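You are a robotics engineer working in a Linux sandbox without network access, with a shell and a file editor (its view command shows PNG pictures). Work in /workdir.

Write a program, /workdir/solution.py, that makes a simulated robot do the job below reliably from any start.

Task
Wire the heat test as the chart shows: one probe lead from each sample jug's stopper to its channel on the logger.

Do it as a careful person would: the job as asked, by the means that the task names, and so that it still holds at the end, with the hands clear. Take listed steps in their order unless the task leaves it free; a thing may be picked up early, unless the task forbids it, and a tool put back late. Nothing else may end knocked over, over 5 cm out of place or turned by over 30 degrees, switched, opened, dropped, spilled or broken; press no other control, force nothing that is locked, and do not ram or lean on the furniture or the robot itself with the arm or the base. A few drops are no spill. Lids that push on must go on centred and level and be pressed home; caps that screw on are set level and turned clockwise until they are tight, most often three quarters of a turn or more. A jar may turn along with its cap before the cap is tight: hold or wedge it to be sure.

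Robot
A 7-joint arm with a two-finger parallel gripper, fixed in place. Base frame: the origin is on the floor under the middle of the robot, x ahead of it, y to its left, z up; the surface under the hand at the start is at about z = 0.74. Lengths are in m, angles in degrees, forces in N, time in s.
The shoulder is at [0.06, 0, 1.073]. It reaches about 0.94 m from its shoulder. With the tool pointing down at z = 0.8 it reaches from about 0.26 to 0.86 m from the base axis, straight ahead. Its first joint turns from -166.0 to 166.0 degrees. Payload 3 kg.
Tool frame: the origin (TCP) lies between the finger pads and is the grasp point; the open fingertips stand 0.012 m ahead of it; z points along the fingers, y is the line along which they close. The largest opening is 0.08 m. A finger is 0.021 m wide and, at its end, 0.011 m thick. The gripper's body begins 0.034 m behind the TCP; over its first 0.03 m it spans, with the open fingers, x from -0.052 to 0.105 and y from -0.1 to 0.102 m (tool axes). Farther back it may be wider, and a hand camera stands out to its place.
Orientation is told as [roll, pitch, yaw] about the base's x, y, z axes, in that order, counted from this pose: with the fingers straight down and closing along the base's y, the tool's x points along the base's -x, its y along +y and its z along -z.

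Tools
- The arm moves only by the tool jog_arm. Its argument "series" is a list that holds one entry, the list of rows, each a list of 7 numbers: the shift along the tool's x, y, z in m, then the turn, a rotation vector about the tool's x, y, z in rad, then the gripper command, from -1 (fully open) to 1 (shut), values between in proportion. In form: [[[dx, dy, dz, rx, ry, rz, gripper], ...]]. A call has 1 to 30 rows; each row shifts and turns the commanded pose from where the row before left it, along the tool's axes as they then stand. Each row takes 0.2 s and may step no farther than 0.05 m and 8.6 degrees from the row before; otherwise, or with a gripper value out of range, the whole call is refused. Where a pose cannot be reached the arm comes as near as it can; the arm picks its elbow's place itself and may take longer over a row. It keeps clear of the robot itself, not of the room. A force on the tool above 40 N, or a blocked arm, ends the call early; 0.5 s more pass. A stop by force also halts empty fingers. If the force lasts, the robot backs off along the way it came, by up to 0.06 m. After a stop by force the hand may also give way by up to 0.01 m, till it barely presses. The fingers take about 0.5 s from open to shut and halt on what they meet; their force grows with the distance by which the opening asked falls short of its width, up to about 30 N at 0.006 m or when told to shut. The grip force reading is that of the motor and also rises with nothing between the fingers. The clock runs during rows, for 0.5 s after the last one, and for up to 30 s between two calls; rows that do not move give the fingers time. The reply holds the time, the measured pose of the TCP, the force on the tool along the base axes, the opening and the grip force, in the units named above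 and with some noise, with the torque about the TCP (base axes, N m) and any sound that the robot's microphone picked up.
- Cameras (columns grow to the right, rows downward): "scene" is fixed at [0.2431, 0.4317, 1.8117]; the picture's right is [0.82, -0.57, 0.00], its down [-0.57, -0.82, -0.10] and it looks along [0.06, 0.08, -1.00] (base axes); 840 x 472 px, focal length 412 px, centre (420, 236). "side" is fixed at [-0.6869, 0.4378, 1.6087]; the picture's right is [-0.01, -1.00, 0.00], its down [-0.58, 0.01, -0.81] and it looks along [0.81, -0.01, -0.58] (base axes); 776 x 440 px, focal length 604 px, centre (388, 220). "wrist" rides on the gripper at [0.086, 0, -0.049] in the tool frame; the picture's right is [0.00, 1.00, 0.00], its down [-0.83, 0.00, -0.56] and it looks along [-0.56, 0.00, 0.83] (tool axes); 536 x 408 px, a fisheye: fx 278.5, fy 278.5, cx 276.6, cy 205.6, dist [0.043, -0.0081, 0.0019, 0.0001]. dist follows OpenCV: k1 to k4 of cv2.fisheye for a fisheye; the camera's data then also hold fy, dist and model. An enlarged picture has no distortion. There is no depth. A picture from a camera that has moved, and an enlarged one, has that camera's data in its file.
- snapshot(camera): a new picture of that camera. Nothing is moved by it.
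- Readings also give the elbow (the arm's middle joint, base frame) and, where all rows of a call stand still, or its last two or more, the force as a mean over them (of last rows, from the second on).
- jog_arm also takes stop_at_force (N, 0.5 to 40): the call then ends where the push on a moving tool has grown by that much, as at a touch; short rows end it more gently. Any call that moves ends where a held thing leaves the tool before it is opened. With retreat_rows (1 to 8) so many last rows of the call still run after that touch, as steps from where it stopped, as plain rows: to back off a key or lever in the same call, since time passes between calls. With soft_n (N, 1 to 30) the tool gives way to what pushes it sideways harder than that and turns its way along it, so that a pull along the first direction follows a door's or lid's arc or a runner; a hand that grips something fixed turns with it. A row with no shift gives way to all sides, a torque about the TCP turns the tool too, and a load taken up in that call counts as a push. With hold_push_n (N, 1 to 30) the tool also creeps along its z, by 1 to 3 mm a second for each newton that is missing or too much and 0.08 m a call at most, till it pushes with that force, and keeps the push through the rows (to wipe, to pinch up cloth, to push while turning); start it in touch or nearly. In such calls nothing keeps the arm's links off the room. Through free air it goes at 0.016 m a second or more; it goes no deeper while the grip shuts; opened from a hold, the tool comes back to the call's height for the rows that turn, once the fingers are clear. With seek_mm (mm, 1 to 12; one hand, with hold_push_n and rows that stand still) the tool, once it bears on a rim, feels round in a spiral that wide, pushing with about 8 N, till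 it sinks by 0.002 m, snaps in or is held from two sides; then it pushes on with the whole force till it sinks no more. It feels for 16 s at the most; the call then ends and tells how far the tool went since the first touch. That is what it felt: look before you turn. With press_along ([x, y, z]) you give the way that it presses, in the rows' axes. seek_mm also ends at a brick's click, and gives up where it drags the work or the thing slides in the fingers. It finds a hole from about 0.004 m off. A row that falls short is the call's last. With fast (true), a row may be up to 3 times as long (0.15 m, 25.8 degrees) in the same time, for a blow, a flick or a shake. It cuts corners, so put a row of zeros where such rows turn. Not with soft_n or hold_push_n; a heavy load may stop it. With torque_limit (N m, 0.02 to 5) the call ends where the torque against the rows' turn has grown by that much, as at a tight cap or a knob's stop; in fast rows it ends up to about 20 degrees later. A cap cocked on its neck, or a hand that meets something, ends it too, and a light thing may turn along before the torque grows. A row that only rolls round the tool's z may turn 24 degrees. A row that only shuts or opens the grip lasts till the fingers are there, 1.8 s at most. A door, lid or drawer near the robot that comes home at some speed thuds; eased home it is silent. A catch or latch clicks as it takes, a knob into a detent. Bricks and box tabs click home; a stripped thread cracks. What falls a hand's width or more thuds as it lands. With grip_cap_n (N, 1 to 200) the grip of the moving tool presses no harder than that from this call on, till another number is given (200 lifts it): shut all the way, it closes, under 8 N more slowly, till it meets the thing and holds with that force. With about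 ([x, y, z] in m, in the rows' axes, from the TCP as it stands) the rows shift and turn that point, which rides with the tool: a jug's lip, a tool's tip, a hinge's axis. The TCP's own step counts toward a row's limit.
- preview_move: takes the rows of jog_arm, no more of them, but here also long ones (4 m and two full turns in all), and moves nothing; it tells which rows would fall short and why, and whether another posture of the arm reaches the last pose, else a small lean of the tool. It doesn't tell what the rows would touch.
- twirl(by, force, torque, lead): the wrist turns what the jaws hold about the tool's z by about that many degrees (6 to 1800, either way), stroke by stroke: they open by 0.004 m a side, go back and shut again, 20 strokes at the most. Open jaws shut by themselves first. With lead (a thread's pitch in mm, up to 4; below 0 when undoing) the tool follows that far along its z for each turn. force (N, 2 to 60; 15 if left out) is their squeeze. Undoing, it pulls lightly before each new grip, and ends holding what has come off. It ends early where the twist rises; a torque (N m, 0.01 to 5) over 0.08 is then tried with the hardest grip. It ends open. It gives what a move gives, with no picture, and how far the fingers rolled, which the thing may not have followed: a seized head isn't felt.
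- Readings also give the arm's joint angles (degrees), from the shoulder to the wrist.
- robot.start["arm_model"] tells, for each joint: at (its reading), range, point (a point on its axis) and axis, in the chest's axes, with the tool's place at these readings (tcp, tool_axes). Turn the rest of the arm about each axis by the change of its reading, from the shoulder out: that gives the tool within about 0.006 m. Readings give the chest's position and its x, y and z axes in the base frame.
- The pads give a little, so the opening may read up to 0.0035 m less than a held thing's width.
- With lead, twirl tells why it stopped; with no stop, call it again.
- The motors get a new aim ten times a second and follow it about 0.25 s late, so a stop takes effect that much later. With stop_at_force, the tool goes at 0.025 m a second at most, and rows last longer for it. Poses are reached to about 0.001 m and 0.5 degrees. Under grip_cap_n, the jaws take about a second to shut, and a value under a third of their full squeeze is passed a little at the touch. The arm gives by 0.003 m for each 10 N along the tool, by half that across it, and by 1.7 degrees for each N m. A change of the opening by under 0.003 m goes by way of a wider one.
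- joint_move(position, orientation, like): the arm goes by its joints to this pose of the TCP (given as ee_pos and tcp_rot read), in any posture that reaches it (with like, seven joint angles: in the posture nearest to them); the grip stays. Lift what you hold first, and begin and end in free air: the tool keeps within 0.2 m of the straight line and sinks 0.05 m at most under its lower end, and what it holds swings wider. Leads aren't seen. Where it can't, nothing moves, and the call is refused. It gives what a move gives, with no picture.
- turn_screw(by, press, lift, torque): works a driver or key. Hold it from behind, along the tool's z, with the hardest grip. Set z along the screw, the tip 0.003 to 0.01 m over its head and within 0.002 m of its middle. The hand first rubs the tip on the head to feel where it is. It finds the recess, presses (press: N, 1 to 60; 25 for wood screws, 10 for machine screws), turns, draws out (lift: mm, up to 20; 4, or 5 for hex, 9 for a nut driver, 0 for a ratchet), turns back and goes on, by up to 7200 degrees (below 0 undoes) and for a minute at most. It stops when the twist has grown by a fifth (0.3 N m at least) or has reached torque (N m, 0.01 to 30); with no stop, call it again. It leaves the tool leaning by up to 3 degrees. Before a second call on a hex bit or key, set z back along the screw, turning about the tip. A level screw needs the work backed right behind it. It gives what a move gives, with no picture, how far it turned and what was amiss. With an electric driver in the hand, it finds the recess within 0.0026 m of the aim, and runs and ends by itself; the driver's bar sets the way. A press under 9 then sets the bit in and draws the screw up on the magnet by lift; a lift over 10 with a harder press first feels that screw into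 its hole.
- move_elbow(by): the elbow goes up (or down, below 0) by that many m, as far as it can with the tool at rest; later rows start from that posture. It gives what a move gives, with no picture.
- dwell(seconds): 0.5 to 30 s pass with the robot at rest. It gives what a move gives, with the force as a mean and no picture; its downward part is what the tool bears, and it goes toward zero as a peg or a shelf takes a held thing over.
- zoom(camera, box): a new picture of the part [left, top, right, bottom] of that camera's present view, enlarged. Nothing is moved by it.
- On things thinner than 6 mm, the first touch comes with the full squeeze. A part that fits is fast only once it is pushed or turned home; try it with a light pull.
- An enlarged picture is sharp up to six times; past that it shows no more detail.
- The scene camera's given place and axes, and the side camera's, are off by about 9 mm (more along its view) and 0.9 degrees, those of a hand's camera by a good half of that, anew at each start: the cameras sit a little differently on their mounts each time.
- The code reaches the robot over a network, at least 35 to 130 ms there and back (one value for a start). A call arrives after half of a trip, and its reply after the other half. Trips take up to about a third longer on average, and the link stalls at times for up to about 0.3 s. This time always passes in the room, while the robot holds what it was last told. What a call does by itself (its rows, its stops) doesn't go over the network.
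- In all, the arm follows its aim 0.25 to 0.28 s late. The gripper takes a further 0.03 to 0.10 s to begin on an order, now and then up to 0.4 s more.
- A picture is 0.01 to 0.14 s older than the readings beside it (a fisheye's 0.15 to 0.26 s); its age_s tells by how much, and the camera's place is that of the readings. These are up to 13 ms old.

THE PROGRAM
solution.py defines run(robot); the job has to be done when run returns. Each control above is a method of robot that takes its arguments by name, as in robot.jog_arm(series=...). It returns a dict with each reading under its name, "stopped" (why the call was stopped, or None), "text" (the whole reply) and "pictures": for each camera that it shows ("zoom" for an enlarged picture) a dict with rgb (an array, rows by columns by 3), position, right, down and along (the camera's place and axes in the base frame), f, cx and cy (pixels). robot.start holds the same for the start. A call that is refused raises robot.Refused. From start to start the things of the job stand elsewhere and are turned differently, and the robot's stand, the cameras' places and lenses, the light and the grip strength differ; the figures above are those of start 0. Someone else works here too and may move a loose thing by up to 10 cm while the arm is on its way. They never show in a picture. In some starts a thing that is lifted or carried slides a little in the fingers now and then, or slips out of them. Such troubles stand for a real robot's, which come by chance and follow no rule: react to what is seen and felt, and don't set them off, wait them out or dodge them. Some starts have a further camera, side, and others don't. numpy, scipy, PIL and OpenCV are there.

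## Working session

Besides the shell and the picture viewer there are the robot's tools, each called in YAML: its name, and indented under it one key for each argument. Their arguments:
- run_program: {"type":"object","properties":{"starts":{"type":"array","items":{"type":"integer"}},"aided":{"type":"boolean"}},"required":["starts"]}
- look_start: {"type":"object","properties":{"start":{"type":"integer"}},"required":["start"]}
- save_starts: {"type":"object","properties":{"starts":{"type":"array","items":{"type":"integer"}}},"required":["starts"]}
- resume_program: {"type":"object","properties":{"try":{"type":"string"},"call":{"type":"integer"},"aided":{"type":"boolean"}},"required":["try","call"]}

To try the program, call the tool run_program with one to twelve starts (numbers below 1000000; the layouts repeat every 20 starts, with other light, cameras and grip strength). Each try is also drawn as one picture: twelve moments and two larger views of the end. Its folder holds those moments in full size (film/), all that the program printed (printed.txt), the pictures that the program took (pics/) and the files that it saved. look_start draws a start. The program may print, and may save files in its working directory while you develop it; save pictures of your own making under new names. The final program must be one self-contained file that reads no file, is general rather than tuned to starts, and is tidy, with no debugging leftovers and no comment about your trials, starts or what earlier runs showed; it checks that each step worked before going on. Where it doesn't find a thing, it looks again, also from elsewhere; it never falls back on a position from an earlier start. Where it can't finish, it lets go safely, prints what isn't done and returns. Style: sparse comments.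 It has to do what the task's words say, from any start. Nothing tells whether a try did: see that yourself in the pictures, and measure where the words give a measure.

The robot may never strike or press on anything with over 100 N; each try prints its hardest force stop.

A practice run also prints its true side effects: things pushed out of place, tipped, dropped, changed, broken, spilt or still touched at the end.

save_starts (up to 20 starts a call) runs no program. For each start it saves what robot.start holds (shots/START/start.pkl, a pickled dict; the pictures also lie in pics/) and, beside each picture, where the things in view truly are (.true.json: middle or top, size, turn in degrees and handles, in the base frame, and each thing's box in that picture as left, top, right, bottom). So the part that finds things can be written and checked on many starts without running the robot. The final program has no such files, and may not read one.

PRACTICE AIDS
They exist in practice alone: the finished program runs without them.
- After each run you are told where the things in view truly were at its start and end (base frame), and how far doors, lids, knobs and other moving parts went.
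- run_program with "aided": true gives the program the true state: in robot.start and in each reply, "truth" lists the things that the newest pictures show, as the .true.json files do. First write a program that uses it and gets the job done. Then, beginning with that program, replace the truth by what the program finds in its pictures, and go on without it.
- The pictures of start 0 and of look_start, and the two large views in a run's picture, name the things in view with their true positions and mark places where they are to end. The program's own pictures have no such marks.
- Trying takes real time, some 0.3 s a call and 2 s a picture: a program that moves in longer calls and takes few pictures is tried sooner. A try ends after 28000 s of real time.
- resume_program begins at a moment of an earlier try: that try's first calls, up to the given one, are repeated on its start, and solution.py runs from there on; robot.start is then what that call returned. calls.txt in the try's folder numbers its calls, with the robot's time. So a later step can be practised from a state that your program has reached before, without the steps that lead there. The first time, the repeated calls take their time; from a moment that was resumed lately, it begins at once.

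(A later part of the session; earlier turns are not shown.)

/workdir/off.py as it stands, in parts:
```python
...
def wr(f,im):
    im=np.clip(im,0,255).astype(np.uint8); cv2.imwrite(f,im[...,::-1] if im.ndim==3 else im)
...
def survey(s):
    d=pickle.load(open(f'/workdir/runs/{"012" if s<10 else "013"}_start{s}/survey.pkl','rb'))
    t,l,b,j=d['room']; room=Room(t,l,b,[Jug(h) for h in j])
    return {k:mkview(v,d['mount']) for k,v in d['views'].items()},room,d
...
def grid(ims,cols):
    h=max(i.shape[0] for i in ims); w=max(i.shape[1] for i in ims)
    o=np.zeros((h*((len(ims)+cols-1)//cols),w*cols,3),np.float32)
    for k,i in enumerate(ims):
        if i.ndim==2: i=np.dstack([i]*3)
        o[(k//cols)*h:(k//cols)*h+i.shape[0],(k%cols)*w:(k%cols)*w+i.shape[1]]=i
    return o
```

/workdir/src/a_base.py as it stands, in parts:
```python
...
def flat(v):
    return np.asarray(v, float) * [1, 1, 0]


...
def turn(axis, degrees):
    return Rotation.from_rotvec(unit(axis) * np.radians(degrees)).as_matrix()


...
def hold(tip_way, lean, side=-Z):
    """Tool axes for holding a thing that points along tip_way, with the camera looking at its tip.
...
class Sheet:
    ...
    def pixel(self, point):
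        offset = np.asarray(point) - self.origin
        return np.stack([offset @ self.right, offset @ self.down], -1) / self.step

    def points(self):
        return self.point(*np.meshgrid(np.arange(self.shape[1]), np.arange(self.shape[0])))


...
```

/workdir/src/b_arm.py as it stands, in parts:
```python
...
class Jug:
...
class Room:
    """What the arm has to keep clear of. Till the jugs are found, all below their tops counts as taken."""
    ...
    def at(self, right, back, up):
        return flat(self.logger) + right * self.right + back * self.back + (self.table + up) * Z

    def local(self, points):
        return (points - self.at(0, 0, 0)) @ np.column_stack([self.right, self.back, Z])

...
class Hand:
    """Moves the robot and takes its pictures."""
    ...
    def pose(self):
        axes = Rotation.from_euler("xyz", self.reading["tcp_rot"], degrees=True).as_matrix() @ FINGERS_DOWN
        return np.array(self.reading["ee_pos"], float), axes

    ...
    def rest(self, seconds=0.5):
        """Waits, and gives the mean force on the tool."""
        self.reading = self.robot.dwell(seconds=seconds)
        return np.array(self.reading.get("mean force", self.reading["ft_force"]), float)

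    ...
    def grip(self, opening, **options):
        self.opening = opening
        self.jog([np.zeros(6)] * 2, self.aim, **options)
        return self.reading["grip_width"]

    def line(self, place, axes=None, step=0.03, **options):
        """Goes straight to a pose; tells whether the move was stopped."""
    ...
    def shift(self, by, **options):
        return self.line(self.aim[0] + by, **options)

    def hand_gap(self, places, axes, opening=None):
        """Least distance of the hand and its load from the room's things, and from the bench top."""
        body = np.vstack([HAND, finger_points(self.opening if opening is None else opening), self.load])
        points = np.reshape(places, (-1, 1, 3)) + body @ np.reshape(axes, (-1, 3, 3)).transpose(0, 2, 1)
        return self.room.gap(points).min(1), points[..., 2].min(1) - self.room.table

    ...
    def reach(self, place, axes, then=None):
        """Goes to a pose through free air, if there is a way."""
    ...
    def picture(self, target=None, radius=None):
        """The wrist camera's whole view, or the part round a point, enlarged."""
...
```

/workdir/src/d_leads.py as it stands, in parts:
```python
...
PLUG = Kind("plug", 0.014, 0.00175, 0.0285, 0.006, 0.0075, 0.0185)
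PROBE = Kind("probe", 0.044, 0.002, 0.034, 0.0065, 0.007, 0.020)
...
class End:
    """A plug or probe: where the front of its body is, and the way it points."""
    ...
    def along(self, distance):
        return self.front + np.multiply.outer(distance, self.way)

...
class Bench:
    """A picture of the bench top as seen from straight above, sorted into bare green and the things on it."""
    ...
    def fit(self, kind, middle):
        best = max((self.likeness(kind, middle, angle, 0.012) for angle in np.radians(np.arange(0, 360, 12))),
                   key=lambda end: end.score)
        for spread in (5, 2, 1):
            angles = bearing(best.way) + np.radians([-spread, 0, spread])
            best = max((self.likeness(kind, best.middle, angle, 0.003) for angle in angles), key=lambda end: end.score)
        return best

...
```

```bash
cd /workdir; cat src/d_leads.py; cat src/z_survey.py; cat off.py
```

```text
# ---------------------------------------------------------------- finding the leads

@dataclass(frozen=True)
class Kind:
    """Sizes of a lead's end, along its axis from the front of its body."""
    name: str
    pin: float
    pin_radius: float
    body: float
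    radius: float
    boot: float
    grip: float


PLUG = Kind("plug", 0.014, 0.00175, 0.0285, 0.006, 0.0075, 0.0185)
PROBE = Kind("probe", 0.044, 0.002, 0.034, 0.0065, 0.007, 0.020)
STENCIL = (0.1, 0.024)


@dataclass(eq=False)
class End:
    """A plug or probe: where the front of its body is, and the way it points."""
    kind: Kind
    front: np.ndarray
    way: np.ndarray
    score: float = 0.0

    def along(self, distance):
        return self.front + np.multiply.outer(distance, self.way)

    @property
    def middle(self):
        return self.along(-self.kind.body / 2)

    @property
    def tail(self):
        return self.along(-self.kind.body - self.kind.boot)


@functools.lru_cache(None)
def stencils(kind, step):
    """Weights that pick out an end in each of a bench picture's layers."""
    points = Sheet(np.zeros(3), X, Y, *STENCIL, step).points()
    ahead, aside = points[..., 0] - kind.body / 2, np.abs(points[..., 1])

    def box(rear, front, radius):
        inside = np.clip(np.minimum(ahead - rear, front - ahead) / step + 0.5, 0, 1)
        return inside * np.clip((radius - aside) / step + 0.5, 0, 1)

    def mean(area):
        return area / area.sum()

    tail = -kind.body - kind.boot
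    body, boot = box(-kind.body, 0, kind.radius), box(tail, -kind.body, 0.003)
    rim = box(tail - 0.002, 0.005, kind.radius + 0.004) - body
    light = 0.12 * mean(box(tail - 0.012, tail - 0.001, 0.002)) - 0.1 * mean(boot)
    if kind is PLUG:
        weights = {"dark": 0.7 * (body + 2 * boot - rim) / body.sum(),
                   "light": light - 0.12 * mean(box(0.017, 0.027, 0.002))}
    else:
        weights = {"yellow": 0.7 * (body - rim) / body.sum(), "dark": 0.15 * mean(boot), "light": light}
    return {name: layer.astype(np.float32) for name, layer in weights.items()}


class Bench:
    """A picture of the bench top as seen from straight above, sorted into bare green and the things on it."""

    def __init__(self, view, room, centre, width, depth, step):
        self.sheet = Sheet(flat(centre) + (room.table + 0.006) * Z, room.right, -room.back, width, depth, step)
        points = self.sheet.points()
        self.colours, seen = view.sample(points)
        self.seen = seen & ~self.shaded(view, room)
        coarse = cv2.resize(self.colours, None, fx=step / 0.003, fy=step / 0.003, interpolation=cv2.INTER_AREA)
        ground = cv2.resize(cv2.medianBlur(coarse.astype(np.uint8), 17), self.sheet.shape[::-1]).astype(np.float32)
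        red, green = self.colours[..., 0], self.colours[..., 1]
        self.on_bench = self.seen & (room.local(points)[..., 1] > room.edge) & (greenness(ground) > 0.03)
        self.foreign = np.clip(1.25 - 1.4 * greenness(self.colours) / np.maximum(greenness(ground), 0.05), 0, 1)
        self.yellow = np.clip((yellowness(self.colours) - 0.15) / 0.25, 0, 1) * self.seen
        self.light = np.clip((red - ground[..., 0]) / (0.6 * ground[..., 1] + 15), 0, 1) * (1 - self.yellow) * self.seen
        self.dark = self.foreign * np.clip((1.15 - green / (ground[..., 1] + 1)) / 0.3, 0, 1) * self.on_bench

    def shaded(self, view, room):
        """The part of the sheet that the logger and the jugs hide."""
        circle = np.array([heading(angle) for angle in np.linspace(0, 2 * np.pi, 24)])
        solids = [np.array([room.at(*(LOGGER_SIZE * corner)) for corner in itertools.product((-0.5, 0.5), (0, 1), (0, 1))])]
        solids += [np.vstack([flat(jug.hole) + radius * circle + (room.table + up) * Z for up, radius in zip(*JUG_PROFILE)])
                   for jug in room.jugs]
        mask = np.zeros(self.sheet.shape, np.uint8)
        for solid in solids:
            drop = np.maximum(view.place[2] - solid[:, 2:], 0.02)
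            shadow = view.place + (solid - view.place) * (view.place[2] - self.sheet.origin[2]) / drop
            cv2.fillConvexPoly(mask, cv2.convexHull(self.sheet.pixel(shadow).astype(np.int32)), 1)
        return mask > 0

    def at(self, layer, points):
        pixels = self.sheet.pixel(points)
        return ndimage.map_coordinates(layer, [pixels[..., 1], pixels[..., 0]], order=1, output=np.float32)

    def likeness(self, kind, middle, angle, slack):
        """The best place, within slack of a middle, for an end that points one way."""
        way = heading(angle)
        patch = Sheet(middle, way, np.cross(Z, way), STENCIL[0] + 2 * slack, STENCIL[1] + 2 * slack, self.sheet.step)
        corners = self.sheet.pixel(patch.point([0, 1, 0], [0, 0, 1]))
        warp = np.column_stack([corners[1] - corners[0], corners[2] - corners[0], corners[0]])
        score = 0
        for name, weights in stencils(kind, self.sheet.step).items():
            layer = cv2.warpAffine(getattr(self, name), warp, patch.shape[::-1],
                                   flags=cv2.INTER_LINEAR | cv2.WARP_INVERSE_MAP)
            score = score + cv2.matchTemplate(layer, weights, cv2.TM_CCORR)
        place, value = refined_peak(score)
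        return End(kind, patch.point(*(place + np.array(weights.shape[::-1]) // 2)) + way * kind.body / 2, way, value)

    def fit(self, kind, middle):
        best = max((self.likeness(kind, middle, angle, 0.012) for angle in np.radians(np.arange(0, 360, 12))),
                   key=lambda end: end.score)
        for spread in (5, 2, 1):
            angles = bearing(best.way) + np.radians([-spread, 0, spread])
            best = max((self.likeness(kind, best.middle, angle, 0.003) for angle in angles), key=lambda end: end.score)
        return best

    def ends(self, kind):
        """The plugs or probes that lie here, the clearest first."""
        step = self.sheet.step
        blobs = blur(self.dark if kind is PLUG else self.yellow, 0.005 / step)
        found = []
        for row, col in peaks(blobs, int(0.015 / step), 0.35)[:12]:
            place = self.sheet.point(col, row)
            if all(dist(place, end.middle) > 0.012 for end in found):
                found.append(self.fit(kind, place))
        found.sort(key=lambda end: -end.score)
        return [end for i, end in enumerate(found)
                if end.score > 0.38 and all(dist(end.middle, other.middle) > 0.01 for other in found[:i])]

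    def follow(self, end, steps=95, stride=0.008):
        """Smooth, light lines from an end's tail: for each step the places, headings, costs and forerunners."""
        ridge = np.clip(2.2 * (blur(self.light, 0.0012 / self.sheet.step) - blur(self.light, 0.005 / self.sheet.step)), 0, 1)
        bends = np.radians([0, 5, -5, 11, -11, 19, -19, 30, -30, 45, -45, 165, -165, 175, -175])
        bend_costs = np.minimum((bends / 0.45) ** 2, 6)
        trail = [(end.tail[None], np.array([bearing(-end.way)]), np.zeros(1), np.zeros(1, int))]
        for _ in range(steps):
            places, angles, costs, _ = trail[-1]
            before = np.repeat(np.arange(len(places)), len(bends))
            angles = (angles[:, None] + bends).ravel()
            ways = stride * np.column_stack([np.cos(angles), np.sin(angles), 0 * angles])
            strength = np.minimum(self.at(ridge, places[before] + ways), self.at(ridge, places[before] + ways / 2))
            places = places[before] + ways
            costs = (costs[:, None] + bend_costs).ravel() + 2 * np.clip(1 - strength / 0.7, 0, 1) ** 2
            order = np.argsort(costs)[:4000]
            cells = np.rint(np.column_stack([places[order, :2] / 0.003, angles[order] % (2 * np.pi) / 0.2])).astype(int)
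            keep = order[np.sort(np.unique(cells @ [1 << 24, 1 << 8, 1], return_index=True)[1])[:500]]
            trail.append((places[keep], angles[keep], costs[keep], before[keep]))
        return trail

    def cable(self, end, steps):
        """Points along the first stretch of an end's cable."""
        trail, index, points = self.follow(end, steps + 4), 0, []
        for places, _, _, before in trail[::-1]:
            points.append(places[index])
            index = before[index]
        return np.array(points[::-1][:steps])


def link_cost(trail, probe):
    """How poorly a traced cable of about a lead's length runs into a probe's tail."""
    return min((costs + (np.linalg.norm(places - probe.tail, axis=1) / 0.008) ** 2
                + 4 * (1 - np.cos(angles - bearing(probe.way)))).min() for places, angles, costs, _ in trail[60:])


def side_by_side_cost(plug, probe):
    offset = probe.tail - plug.tail
    return min(abs(offset @ plug.way) / 0.004 + np.linalg.norm(offset) / 0.02 + 12 * dist(plug.way, probe.way), 22)


def bench_edge(view, room):
    """How far in front of the logger the green top ends."""
    sheet = Sheet(room.at(0, -0.25, 0), room.right, -room.back, 0.5, 0.4, 0.002)
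    colours, seen = view.sample(sheet.points())
    green = ((greenness(colours) > 0.05) & seen).mean(1)
    return room.local(sheet.point(0, np.argmax(np.cumsum(green - 0.5))))[1]


def run(robot):
    import pickle, time
    np.set_printoptions(precision=4,suppress=True,linewidth=160)
    room = Room(); hand = Hand(robot, room); out={}
    def keep(k,v):
        out[k]=v; return v
    try:
        sight=[p for pic in robot.start["pictures"].values() for p in probe_sightings(View(pic), room.table)]
        middle=np.median(sight,axis=0); yaw=bearing(middle)
        target=middle+0.15*heading(yaw)+0.036*Z
        hand.grip(0.08)
        hand.look_from(target,0.5,52,yaw)
        keep('over',hand.picture())
        v=keep('overz',hand.picture(target,0.26))
        room.logger,room.back=locate_logger(v,target,room.table)
        print('logger',room.logger,np.degrees(bearing(room.back)))
        yaw=bearing(room.back)
        sightings=[(v,socket_pixels(v,room,0.01))]
        hand.look_from(room.at(0,0.03,JUG_HEIGHT),0.33,58,yaw)
        v=keep('jugs',hand.picture())
        holes=locate_stoppers(v,room.at(0,0.04,0),room,1.0,0.3)
        print(room.local(np.array(holes))[:,:2].round(3).tolist())
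        room.jugs=[Jug(h) for h in holes]
        hand.look_from(room.at(0,0.25,0.28),0.45,32,yaw)
        keep('chart',hand.picture()); keep('chartz',hand.picture(room.at(0,0.25,0.28),0.28))
        for i,(d,pitch,dy,roll) in enumerate([(0.33,40,0,0),(0.29,32,-30,0),(0.29,60,-30,30),(0.27,70,0,0),(0.29,60,30,-30),(0.29,32,30,0),(0.2,48,0,0)]):
            if not hand.look_from(room.logger,d,pitch,yaw+np.radians(dy),roll): print(i,'no view'); continue
            v=keep(f'cal{i}',hand.picture(room.logger,0.095))
            f=socket_pixels(v,room,0.02 if i<3 else 0.008)
            sightings.append((v,f)); hand.mount,miss=adjust(sightings,room)
            if i==6 or len(f)<4: print(i,len(f),hand.mount*1000,round(miss*1000,2),room.logger,np.degrees(bearing(room.back)).round(2))
        for u in (-0.28,0,0.28):
            t=room.at(u,-0.14,0)
            hand.look_from(t,0.40,82,yaw)
            keep(f'top{u}',hand.picture()); keep(f'topz{u}',hand.picture(t,0.22))
    finally:
        for v in out.values(): v.rgb=v.rgb.astype(np.uint8)
        pickle.dump({'views':{k:v.__dict__ for k,v in out.items()},'mount':hand.mount,'room':(room.table,room.logger,room.back,[j.hole for j in room.jugs]),'start':{k:v for k,v in robot.start.items() if k!='pictures'}},open('survey.pkl','wb'))
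import glob,pickle,json,time
for f in sorted(glob.glob('/workdir/src/[a-y]_*.py')): exec(compile(open(f).read(),f,'exec'))
np.set_printoptions(precision=4,suppress=True,linewidth=170)
def wr(f,im):
    im=np.clip(im,0,255).astype(np.uint8); cv2.imwrite(f,im[...,::-1] if im.ndim==3 else im)
def mkview(d,mount=None):
    v=View.__new__(View); v.__dict__.update(d); v.rgb=v.rgb.astype(np.float32)
    if mount is not None: v.remount(mount)
    return v
def survey(s):
    d=pickle.load(open(f'/workdir/runs/{"012" if s<10 else "013"}_start{s}/survey.pkl','rb'))
    t,l,b,j=d['room']; room=Room(t,l,b,[Jug(h) for h in j])
    return {k:mkview(v,d['mount']) for k,v in d['views'].items()},room,d
def truth(s):
    T={}
    for f in glob.glob(f'/workdir/shots/{s}/pics/*.true.json'):
        for t in json.load(open(f))['things']: T[(t['name'],tuple(t['centre']))]=t
    return list(T.values())
def grid(ims,cols):
    h=max(i.shape[0] for i in ims); w=max(i.shape[1] for i in ims)
    o=np.zeros((h*((len(ims)+cols-1)//cols),w*cols,3),np.float32)
    for k,i in enumerate(ims):
        if i.ndim==2: i=np.dstack([i]*3)
        o[(k//cols)*h:(k//cols)*h+i.shape[0],(k%cols)*w:(k%cols)*w+i.shape[1]]=i
    return o
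```

```bash
cd /workdir; cat t3.py; cat mont.py; ls v | head -80; ls start0/pics; cat runs/008_start0/printed.txt | head -60
```

```text
from off import *
D=pickle.load(open('ends.pkl','rb'))
class H(Hand):
    def __init__(s,room): s.room=room; s.opening=.04; s.load=np.zeros((0,3))
for s,((t,l,b,e,J),E,a) in D.items():
    room=Room(t,l,b,e,[Jug(h) for h in J]); h=H(room); o=[]
    V,_,d=survey(s); bench=Bench(V['over' if s==15 else 'top0'],room,room.at(0,-.15,0),1.2,.42,.001)
    Rs=[];ang=[]
    for psi in range(-110,111,5):
        w=turn(Z,psi)@b
        for R in (hold(w,45),hold(w,30),hold(w,25)@np.diag([-1,-1,1]),hold(w,0)@np.diag([-1,-1,1])): Rs.append(R); ang.append(w)
    Rs=np.array(Rs);ang=np.array(ang)
    for n,f,w in E:
        k=PLUG if n=='plug' else PROBE; end=End(k,f,w)
        R=hold(w,45); p=flat(end.along(-k.grip))+(t+.017)*Z
        if h.hand_gap(p,R)[0][0]>.007: continue
        c=bench.cable(end,16); res=[]
        for p,tw in [(end.middle,w)]+[(c[i],unit(c[i-1]-c[i+1])) for i in (2,5,9,14)]:
            g=h.hand_gap(np.tile(flat(p)+(t+.016)*Z,(len(Rs),1)),Rs)[0]
            sk=np.degrees(np.arccos(np.abs(ang@tw).clip(0,1)))+1000*(g<.007)
            i=sk.argmin(); res.append('%d%s'%(sk[i],'abcd'[i%4] if ang[i]@tw>0 else 'ABCD'[i%4]) if sk[i]<100 else '-')
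        o.append('%s:%s'%(n[:2],'/'.join(res)))
    print(s,*o)
import sys
from PIL import Image
def mont(files,out,cols=3,scale=1.0,rot=False):
    ims=[Image.open(f).convert('RGB') for f in files]
    if rot: ims=[i.rotate(180) for i in ims]
    ims=[i.resize((int(i.width*scale),int(i.height*scale)),Image.LANCZOS) for i in ims]
    w=max(i.width for i in ims);h=max(i.height for i in ims)
    o=Image.new('RGB',(w*min(cols,len(ims)),h*((len(ims)+cols-1)//cols)))
    for k,i in enumerate(ims): o.paste(i,((k%cols)*w,(k//cols)*h))
    o.save(out)
if __name__=='__main__':
    mont(sys.argv[4:],sys.argv[1],int(sys.argv[2]),float(sys.argv[3]))
a.png
b.png
sc0.png
sc1.png
sc2.png
sc3.png
sc4.png
000_scene.json
000_scene.png
000_side.json
000_side.png
000_wrist.json
000_wrist.png
## [ 189.4  782.  1052.1] F [-0.11 -0.11 -0.25] [-0.01, 0.04, 0.01] [] None None
## [ 189.5  781.8 1046.8] F [ 0.2 -0.9 -0.5] [0.0, 0.0, 0.0] [] None None
## [ 189.7  781.7 1046.9] F [ 0.13  0.   -0.47] [0.02, 0.0, 0.02] [] None None
## [ 189.2  782.3 1041.5] F [ 1.1 -0.2  0.4] [-0.03, -0.03, 0.0] [] None None
## [ 189.2  782.4 1041.6] F [0.16 0.08 0.14] [0.01, -0.01, -0.04] [] None None
## [ 189.1  782.3 1036.6] F [ 0.2 -0.1 -0.8] [0.0, 0.04, 0.01] [] None None
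## [ 189.1  782.3 1036.7] F [ 0.09 -0.18 -0.21] [-0.01, -0.02, -0.04] [] None None
## [ 189.1  782.2 1031.7] F [-0.2 -0.7 -0.5] [-0.04, -0.01, 0.03] [] None None
## [ 189.1  782.2 1031.7] F [ 0.13 -0.32 -0.02] [-0.02, -0.02, 0.0] [] None None
## [ 189.2  782.  1027.4] F [-0.7  0.1  1.1] [0.04, -0.01, 0.0] [] None None
## [ 189.2  782.  1027.2] F [-0.42  0.09  1.86] [0.03, -0.01, 0.02] [] None None
## [ 189.   782.1 1022.7] F [0.3 0.4 3.2] [0.08, -0.03, -0.02] [] None None
## [ 189.   782.  1022.7] F [0.44 0.44 2.66] [0.05, -0.03, 0.02] [] None None
## [ 189.2  782.  1020.9] F [ 0.6 -0.4  7.4] [0.0, -0.11, -0.02] [] None None
## [ 189.2  782.  1020.8] F [ 1.05 -0.3   7.76] [0.05, -0.08, 0.01] [] None None
## [ 189.1  782.1 1015.1] F [ 0.6 -1.   5.3] [0.07, -0.04, 0.01] [] None None
## [ 189.1  782.1 1014.9] F [ 0.6  -0.24  5.81] [0.05, -0.06, 0.0] [] None None
## [ 189.1  782.1 1009.1] F [-0.3 -0.1  5.4] [0.09, -0.05, 0.02] [] None None
## [ 189.1  782.1 1009. ] F [ 0.76 -0.02  6.05] [0.03, -0.03, 0.02] [] None None
## [ 189.2  781.9 1004.4] F [0.8 0.3 6.1] [0.05, -0.01, 0.01] [] None None
## [ 189.2  781.9 1004.3] F [ 0.58 -0.12  5.77] [0.07, -0.05, 0.01] [] None None
## [ 189.2  782.2 1002.4] F [-0.1 -2.8  8.4] [0.05, -0.02, -0.03] ['heard: snap'] None snap
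## [ 189.2  782.2 1002.4] F [-0.08 -2.89  9.6 ] [0.04, -0.03, -0.02] [] None None
## [ 189.1  782.  1002.3] F [ 0.8 -1.1 15.5] [0.13, -0.05, -0.01] [] None None
## [ 189.1  782.  1002.2] F [ 1.29 -1.56 16.01] [0.14, -0.11, -0.01] [] None None
## [ 189.1  782.  1002. ] F [ 0.9 -3.2 22.7] [0.19, -0.09, -0.03] [] None None
## [ 189.1  782.  1001.9] F [ 0.77 -2.25 22.66] [0.21, -0.08, 0.0] [] None None
## [ 189.1  782.2 1000.4] F [ 1.1 -1.9 24.4] [0.12, -0.1, -0.05] [] None None
## [ 189.1  782.2 1000.4] F [ 0.66 -2.09 24.09] [0.12, -0.08, -0.02] [] None None
## [ 189.1  782.2 1000.4] F [ 1.  -2.7 17.4] [0.21, -0.08, 0.01] [] None None
## [ 189.1  782.3 1000.4] F [ 0.93 -1.86 17.42] [0.16, -0.11, 0.03] [] None None
## [ 180.2  748.5 1024. ] F [-1.7 -0.7  0. ] [-0.02, -0.01, 0.0] [] None None
## [ 171.9  714.3 1059. ] F [-0.1  0.4 -0.5] [0.03, 0.0, 0.02] [] None None
```

View /workdir/start0/pics/000_scene.png

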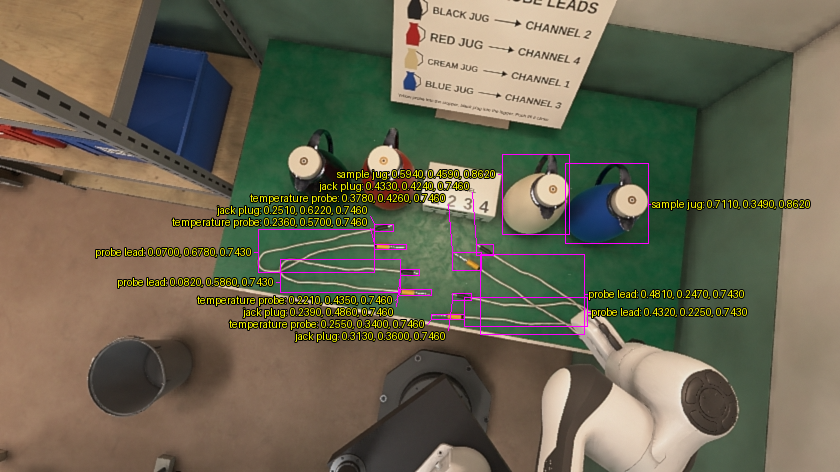

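```bash
cd /workdir; cat > t4.py <<'E'
from off import *
D=pickle.load(open('ends.pkl','rb'))
ims=[]
for s,((t,l,b,e,J),E,a) in D.items():
    room=Room(t,l,b,e,[Jug(h) for h in J])
    V,_,d=survey(s)
    acc=0;w=0
    for k,u in (('top-0.28',-.28),('top0',0),('top0.28',.28)):
        bench=Bench(V[k],room,room.at(0,-.11,0),1.1,.46,.0016)
        P=room.local(bench.sheet.points())
        ww=(bench.seen+1e-3)*np.exp(-((P[...,0]-u)/.08)**2/2*1.0).clip(1e-9)
        acc=acc+bench.colours*ww[...,None]; w=w+ww
    im=(acc/w[...,None]).astype(np.uint8).copy()
    for h in J: cv2.circle(im,tuple(bench.sheet.pixel(h).astype(int).tolist()),int(.0675/.0016),(255,0,255),1)
    cv2.rectangle(im,tuple(bench.sheet.pixel(room.at(-.09,0,0)).astype(int).tolist()),tuple(bench.sheet.pixel(room.at(.09,.1,0)).astype(int).tolist()),(255,0,255),1)
    cv2.putText(im,str(s),(5,25),0,.9,(255,255,0),2)
    ims.append(im)
wr('v/a.png',grid(ims[:10],2)); wr('v/b.png',grid(ims[10:],2))
E
python t4.py
```

```text
(no output)
```

View /workdir/v/a.png

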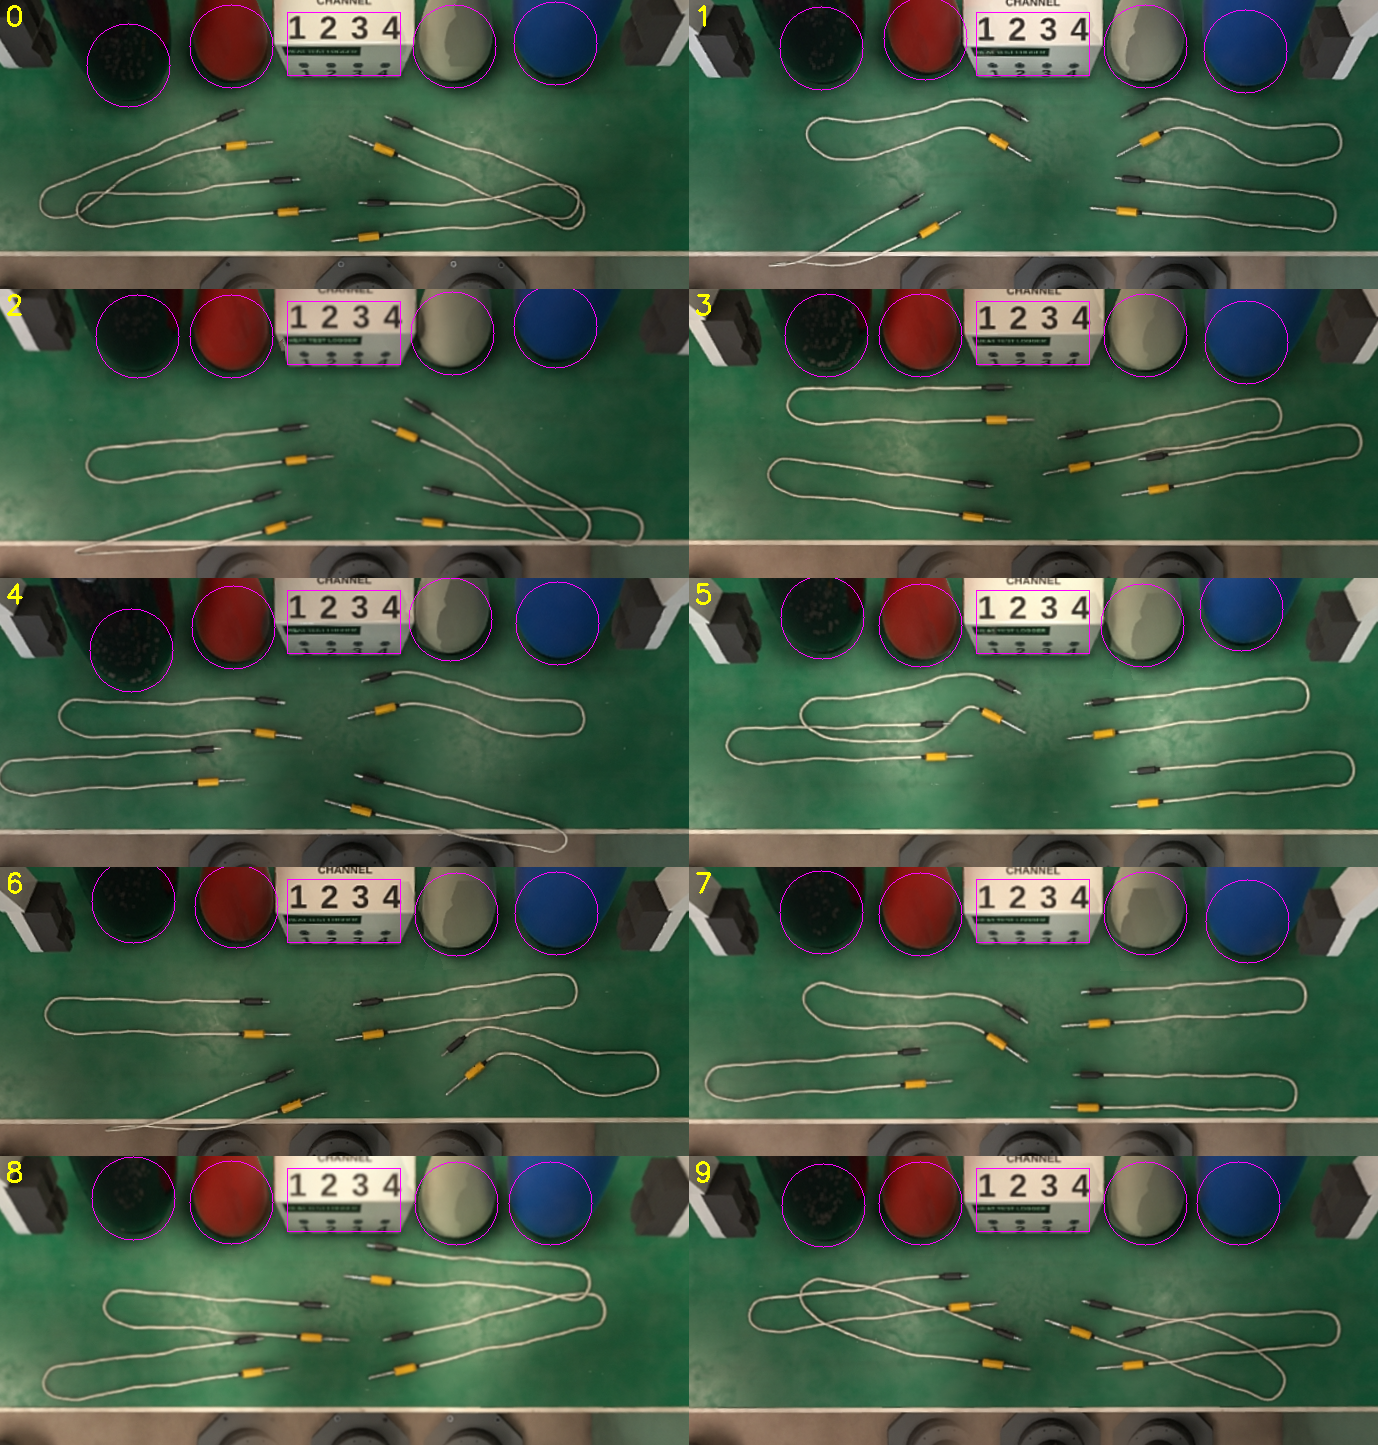

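View /workdir/v/b.png

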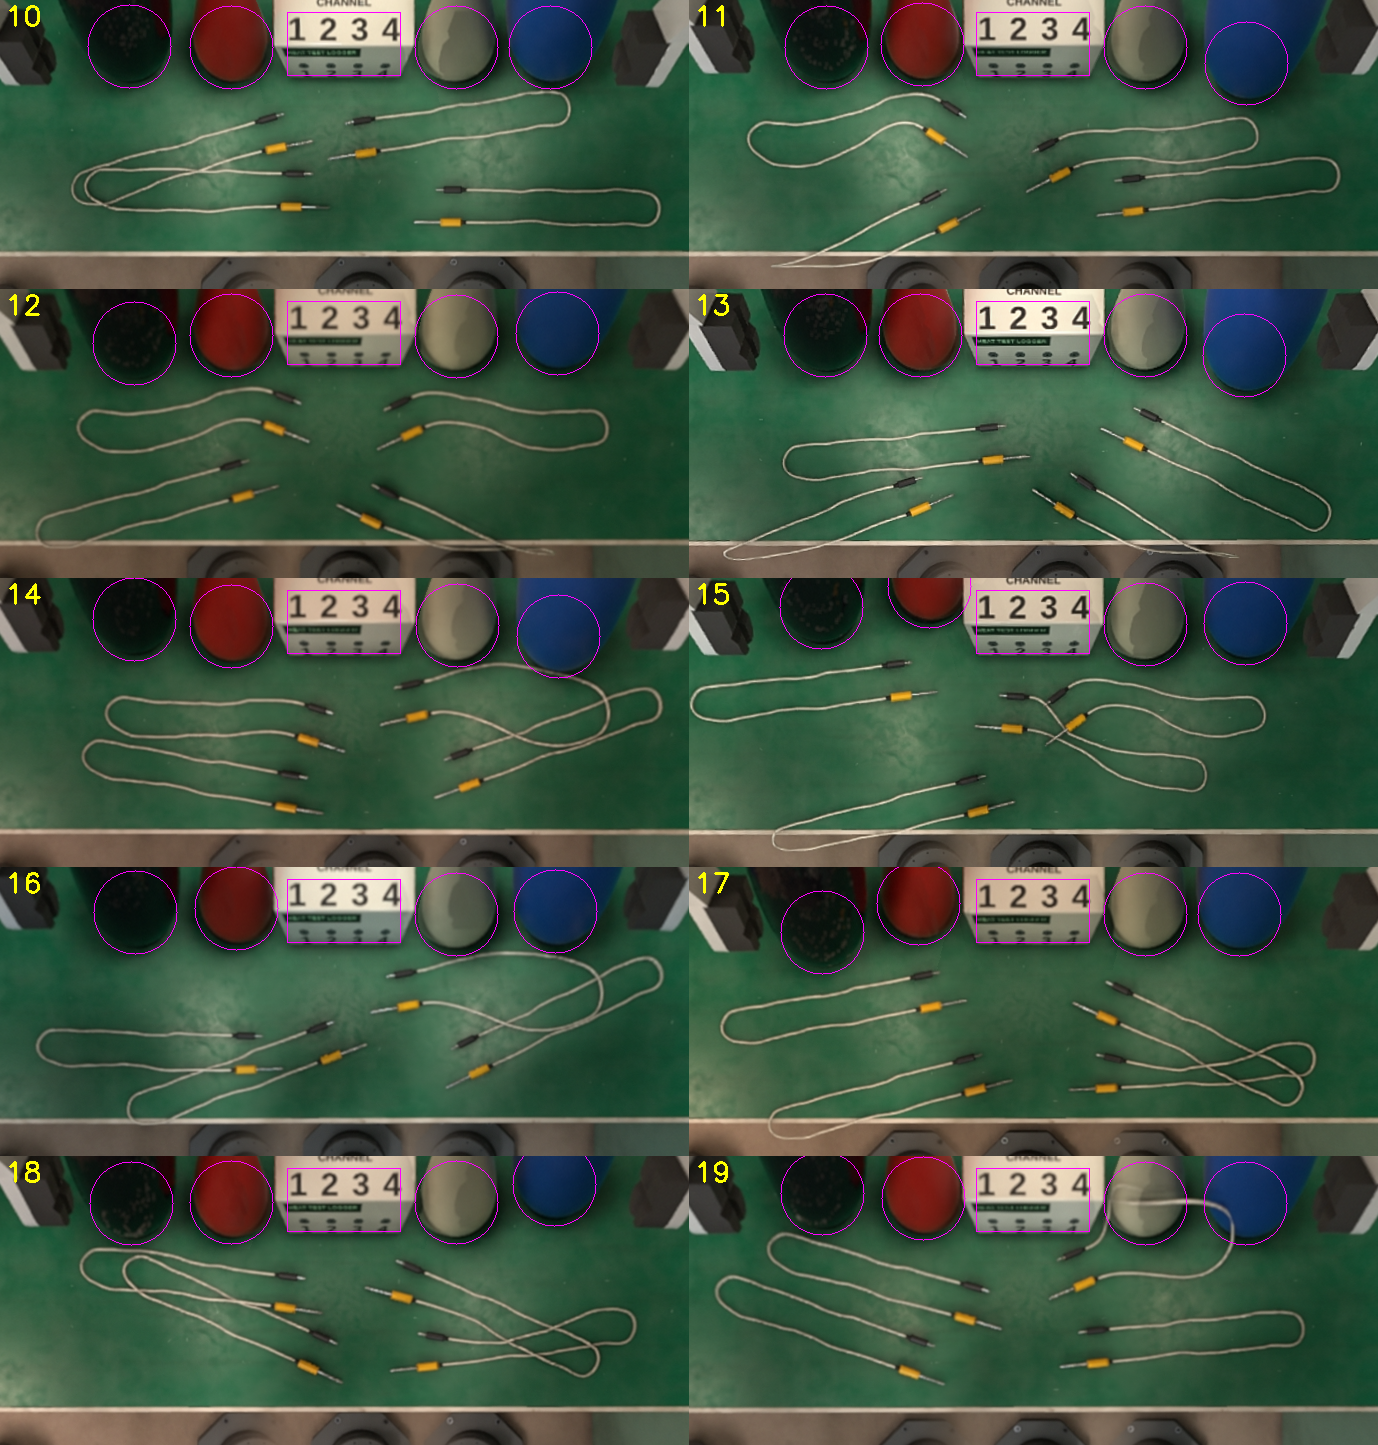

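```bash
cd /workdir; python - <<'E'
import json,glob
d=json.load(open(glob.glob('shots/0/pics/*scene.true.json')[0]))
for t in d['things'][:9]: print(t)
E
ls runs/00[5-8]*/pics runs/008_start0/film | head -90
```

```text
{'name': 'probe lead', 'centre': [0.082, 0.586, 0.743], 'corners': [[0.19, 0.461, 0.746], [0.222, 0.502, 0.746], [-0.008, 0.696, 0.743], [-0.035, 0.674, 0.746]], 'top_z': 0.746, 'box': [280, 259, 400, 292]}
{'name': 'temperature probe', 'centre': [0.221, 0.435, 0.746], 'size': [0.013, 0.013, 0.085], 'yaw': 49.0, 'tilt': 90, 'foot_top_z': [0.739, 0.754], 'box': [399, 289, 431, 295]}
{'name': 'jack plug', 'centre': [0.239, 0.486, 0.746], 'size': [0.012, 0.012, 0.05], 'yaw': 49.0, 'tilt': 90, 'foot_top_z': [0.739, 0.753], 'box': [400, 269, 419, 275]}
{'name': 'probe lead', 'centre': [0.07, 0.678, 0.743], 'corners': [[0.205, 0.595, 0.746], [0.23, 0.631, 0.746], [-0.057, 0.743, 0.742], [-0.069, 0.711, 0.742]], 'top_z': 0.746, 'box': [258, 229, 374, 272]}
{'name': 'temperature probe', 'centre': [0.236, 0.57, 0.746], 'size': [0.013, 0.013, 0.085], 'yaw': 51.0, 'tilt': 90, 'foot_top_z': [0.739, 0.754], 'box': [374, 244, 406, 249]}
{'name': 'jack plug', 'centre': [0.251, 0.622, 0.746], 'size': [0.012, 0.012, 0.05], 'yaw': 76.0, 'tilt': 90, 'foot_top_z': [0.74, 0.752], 'box': [374, 224, 393, 231]}
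{'name': 'probe lead', 'centre': [0.432, 0.225, 0.743], 'corners': [[0.53, 0.122, 0.743], [0.555, 0.15, 0.746], [0.329, 0.344, 0.746], [0.286, 0.315, 0.746]], 'top_z': 0.746, 'box': [464, 297, 587, 326]}
{'name': 'temperature probe', 'centre': [0.255, 0.34, 0.746], 'size': [0.013, 0.013, 0.085], 'yaw': 52.0, 'tilt': 90, 'foot_top_z': [0.739, 0.754], 'box': [431, 314, 464, 319]}
{'name': 'jack plug', 'centre': [0.313, 0.36, 0.746], 'size': [0.012, 0.012, 0.05], 'yaw': 44.0, 'tilt': 90, 'foot_top_z': [0.739, 0.753], 'box': [452, 293, 471, 300]}
runs/005_start0/pics:
000_scene.json
000_scene.png
000_side.json
000_side.png
000_wrist.json
000_wrist.png
006_wrist.json
006_wrist.png
008_wrist.json
008_wrist.png
014_zoom.json
014_zoom.png
016_zoom.json
016_zoom.png
017_zoom.json
017_zoom.png
021_zoom.json
021_zoom.png
026_zoom.json
026_zoom.png
027_wrist.json
027_wrist.png
028_side.json
028_side.png
029_scene.json
029_scene.png
030_zoom.json
030_zoom.png

runs/006_start0/pics:
027_zoom.json
027_zoom.png
033_wrist.json
033_wrist.png
034_zoom.json
034_zoom.png
041_wrist.json
041_wrist.png
042_zoom.json
042_zoom.png
049_wrist.json
049_wrist.png
050_zoom.json
050_zoom.png
057_wrist.json
057_wrist.png
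058_zoom.json
058_zoom.png
065_wrist.json
065_wrist.png
066_zoom.json
066_zoom.png
073_wrist.json
073_wrist.png
074_zoom.json
074_zoom.png
108_wrist.json
108_wrist.png
109_zoom.json
109_zoom.png

runs/007_start0/pics:
111_wrist.json
111_wrist.png
114_scene.json
114_scene.png
119_wrist.json
119_wrist.png
124_wrist.json
124_wrist.png
125_zoom.json
125_zoom.png
128_wrist.json
128_wrist.png
129_zoom.json
129_zoom.png
131_scene.json
131_scene.png
135_wrist.json
135_wrist.png
137_wrist.json
137_wrist.png
138_zoom.json
138_zoom.png
139_scene.json
139_scene.png
140_side.json
140_side.png
141_side.json
```

```bash
cd /workdir; ls runs/008_start0/pics; python mont.py v/a.png 3 0.85 runs/005_start0/pics/{008_wrist,014_zoom,026_zoom,027_wrist}.png runs/007_start0/pics/{125_zoom,128_wrist,137_wrist,138_zoom}.png $(ls runs/008_start0/pics/*scene.png | tail -1)
```

```text
140_zoom.json
140_zoom.png
143_wrist.json
143_wrist.png
144_zoom.json
144_zoom.png
152_wrist.json
152_wrist.png
153_zoom.json
153_zoom.png
168_wrist.json
168_wrist.png
169_zoom.json
169_zoom.png
181_wrist.json
181_wrist.png
182_zoom.json
182_zoom.png
187_wrist.json
187_wrist.png
189_wrist.json
189_wrist.png
191_wrist.json
191_wrist.png
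192_side.json
192_side.png
193_zoom.json
193_zoom.pngls: cannot access 'runs/008_start0/pics/*scene.png': No such file or directory
```

View /workdir/v/a.png

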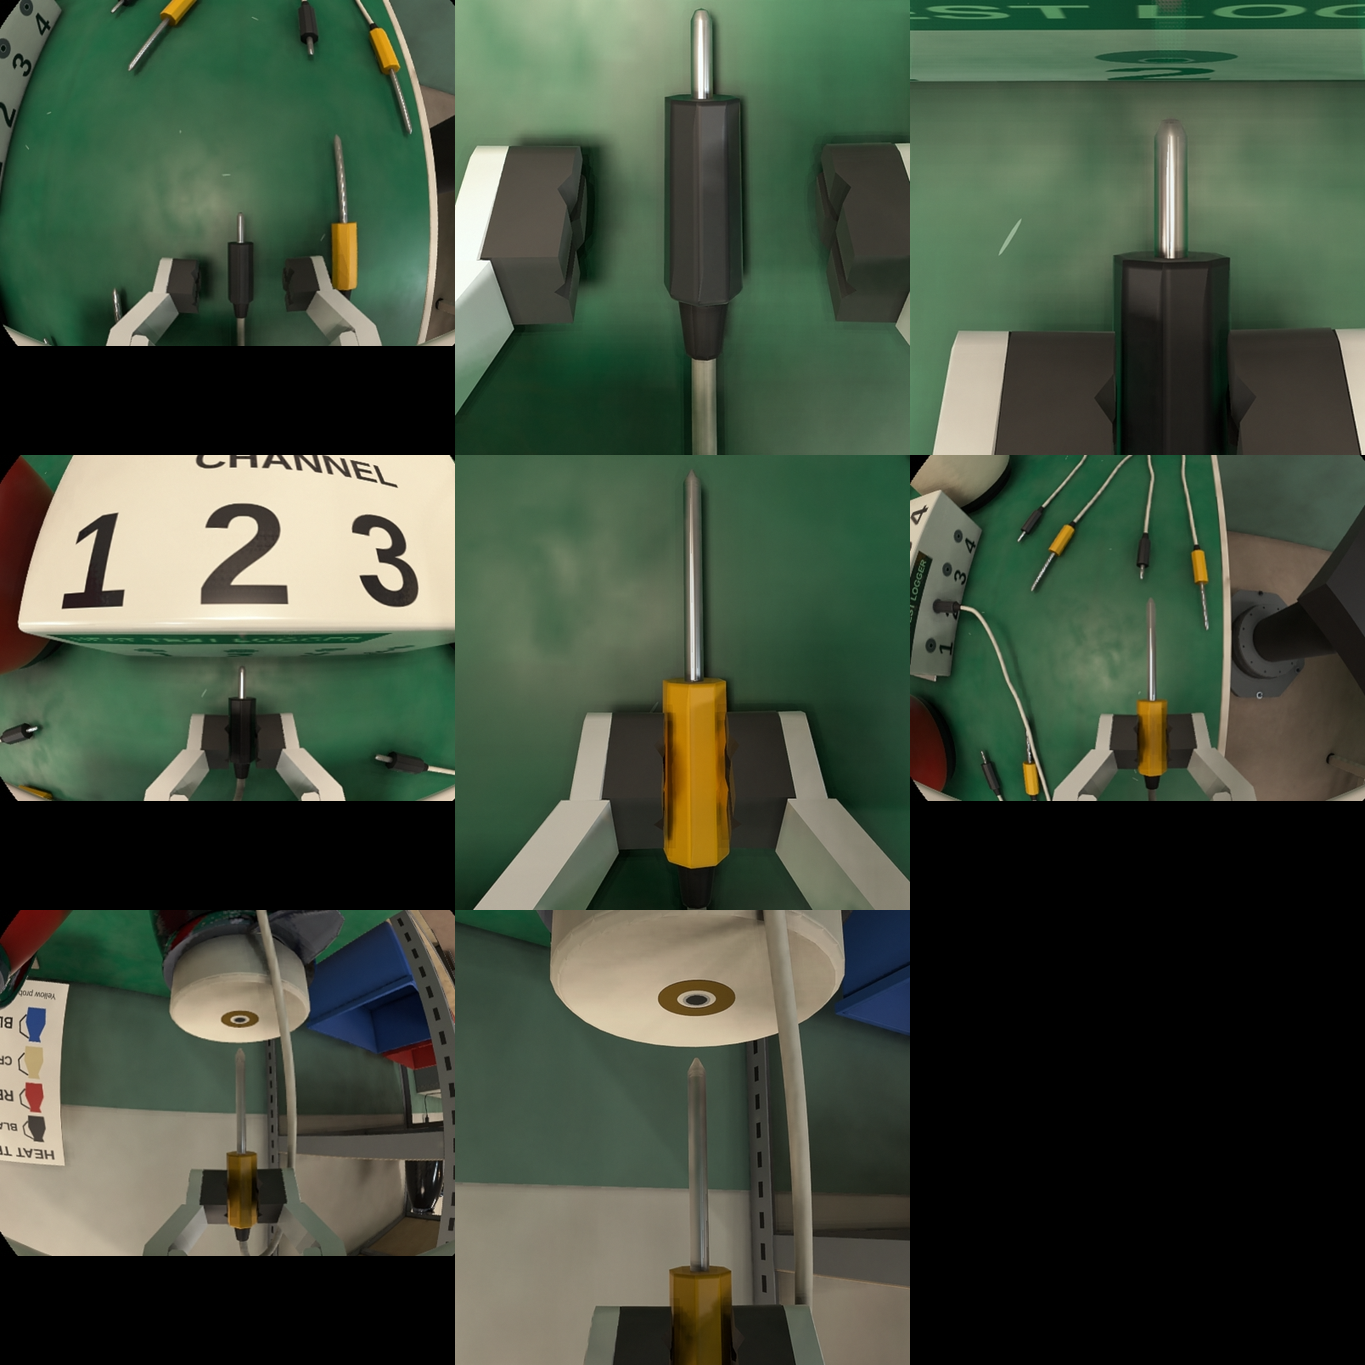

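```bash
cd /workdir; cat > exp_head.py <<'E'


def setup(robot):
    import os, pickle, re
    np.set_printoptions(precision=4,suppress=True,linewidth=160)
    s=int(re.search(r'start(\d+)',os.getcwd()).group(1))
    d=pickle.load(open(f'/workdir/runs/{"012" if s<10 else "013"}_start{s}/survey.pkl','rb'))
    (t,l,b,e,J),E,a=pickle.load(open('/workdir/ends.pkl','rb'))[s]
    room=Room(t,l,b,e,[Jug(h) for h in J]); hand=Hand(robot,room); hand.mount=d['mount']
    ends=[End(PLUG if n=='plug' else PROBE,f,w) for n,f,w in E]
    return s,room,hand,ends
def shot(hand,name,target=None,r=None):
    v=hand.picture(target,r); cv2.imwrite(name+'.png',v.rgb.astype(np.uint8)[...,::-1]); return v
E
cat > exp1.py <<'E'

def run(robot):
    s,room,hand,ends=setup(robot)
    T=room.table
    if s==7:
        jobs=[]
        plugs=sorted([e for e in ends if e.kind is PLUG],key=lambda e:room.local(e.middle)[1])
        probes=sorted([e for e in ends if e.kind is PROBE],key=lambda e:room.local(e.middle)[1])
        jobs=[(plugs[0],25),(plugs[1],40),(probes[0],30),(probes[1],45)]
    else:
        plugs=sorted([e for e in ends if e.kind is PLUG],key=lambda e:-room.local(e.middle)[1])
        jobs=[(plugs[0],None),(plugs[1],None)]
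    for n,(end,skew) in enumerate(jobs):
        hand.grip(0.08)
        side=np.sign(np.cross(end.way,room.back)[2])
        p=flat(end.along(-end.kind.grip+0.002))+(T+0.016)*Z
        if skew is None:
            for skew in range(0,180,3):
                R=hold(turn(Z,side*skew)@end.way,45)
                if hand.hand_gap(p,R,0.045)[0][0]>0.006: break
            else: print('none'); continue
        R=hold(turn(Z,side*skew)@end.way,45)
        print('##',n,end.kind.name,room.local(p),'skew',skew)
        if skew>85: continue
        up=p+0.06*Z-0.03*room.back
        if not hand.reach(up,R,p): print('no way'); continue
        hand.rest()
        v=shot(hand,f'g{n}_0',end.middle,0.06)
        e2=Bench(v,room,end.middle,0.16,0.16,0.0005).fit(end.kind,end.middle)
        print('refit',(e2.front-end.front)*1000,e2.score)
        p=flat(e2.along(-end.kind.grip+0.002))+(T+0.016)*Z
        hand.grip(0.045)
        hand.line(p+0.02*Z,stop_at_force=8); hand.line(p+0.005*Z,stop_at_force=5)
        st=hand.line(p-0.003*Z,step=0.001,stop_at_force=3)
        print('touch',st,hand.pose()[0][2]-T,hand.reading['ft_force'])
        hand.shift(0.001*Z); hand.rest()
        shot(hand,f'g{n}_1',p,0.05)
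        print('w',hand.grip(0.0),hand.rest())
        shot(hand,f'g{n}_2',p,0.05)
        goal=hand.aim[0]+0.015*Z-room.back*(0.0 if s==7 else 0.05)
        hand.line(goal); print('w',hand.reading['grip_width'],hand.rest())
        shot(hand,f'g{n}_3',goal,0.05)
        hand.shift(-0.015*Z); hand.grip(0.035); hand.shift(0.06*Z); hand.grip(0.08)
        shot(hand,f'g{n}_4')
E
cat src/a_base.py src/b_arm.py src/c_see.py src/d_leads.py exp_head.py exp1.py > solution.py
```

```text
(no output)
```

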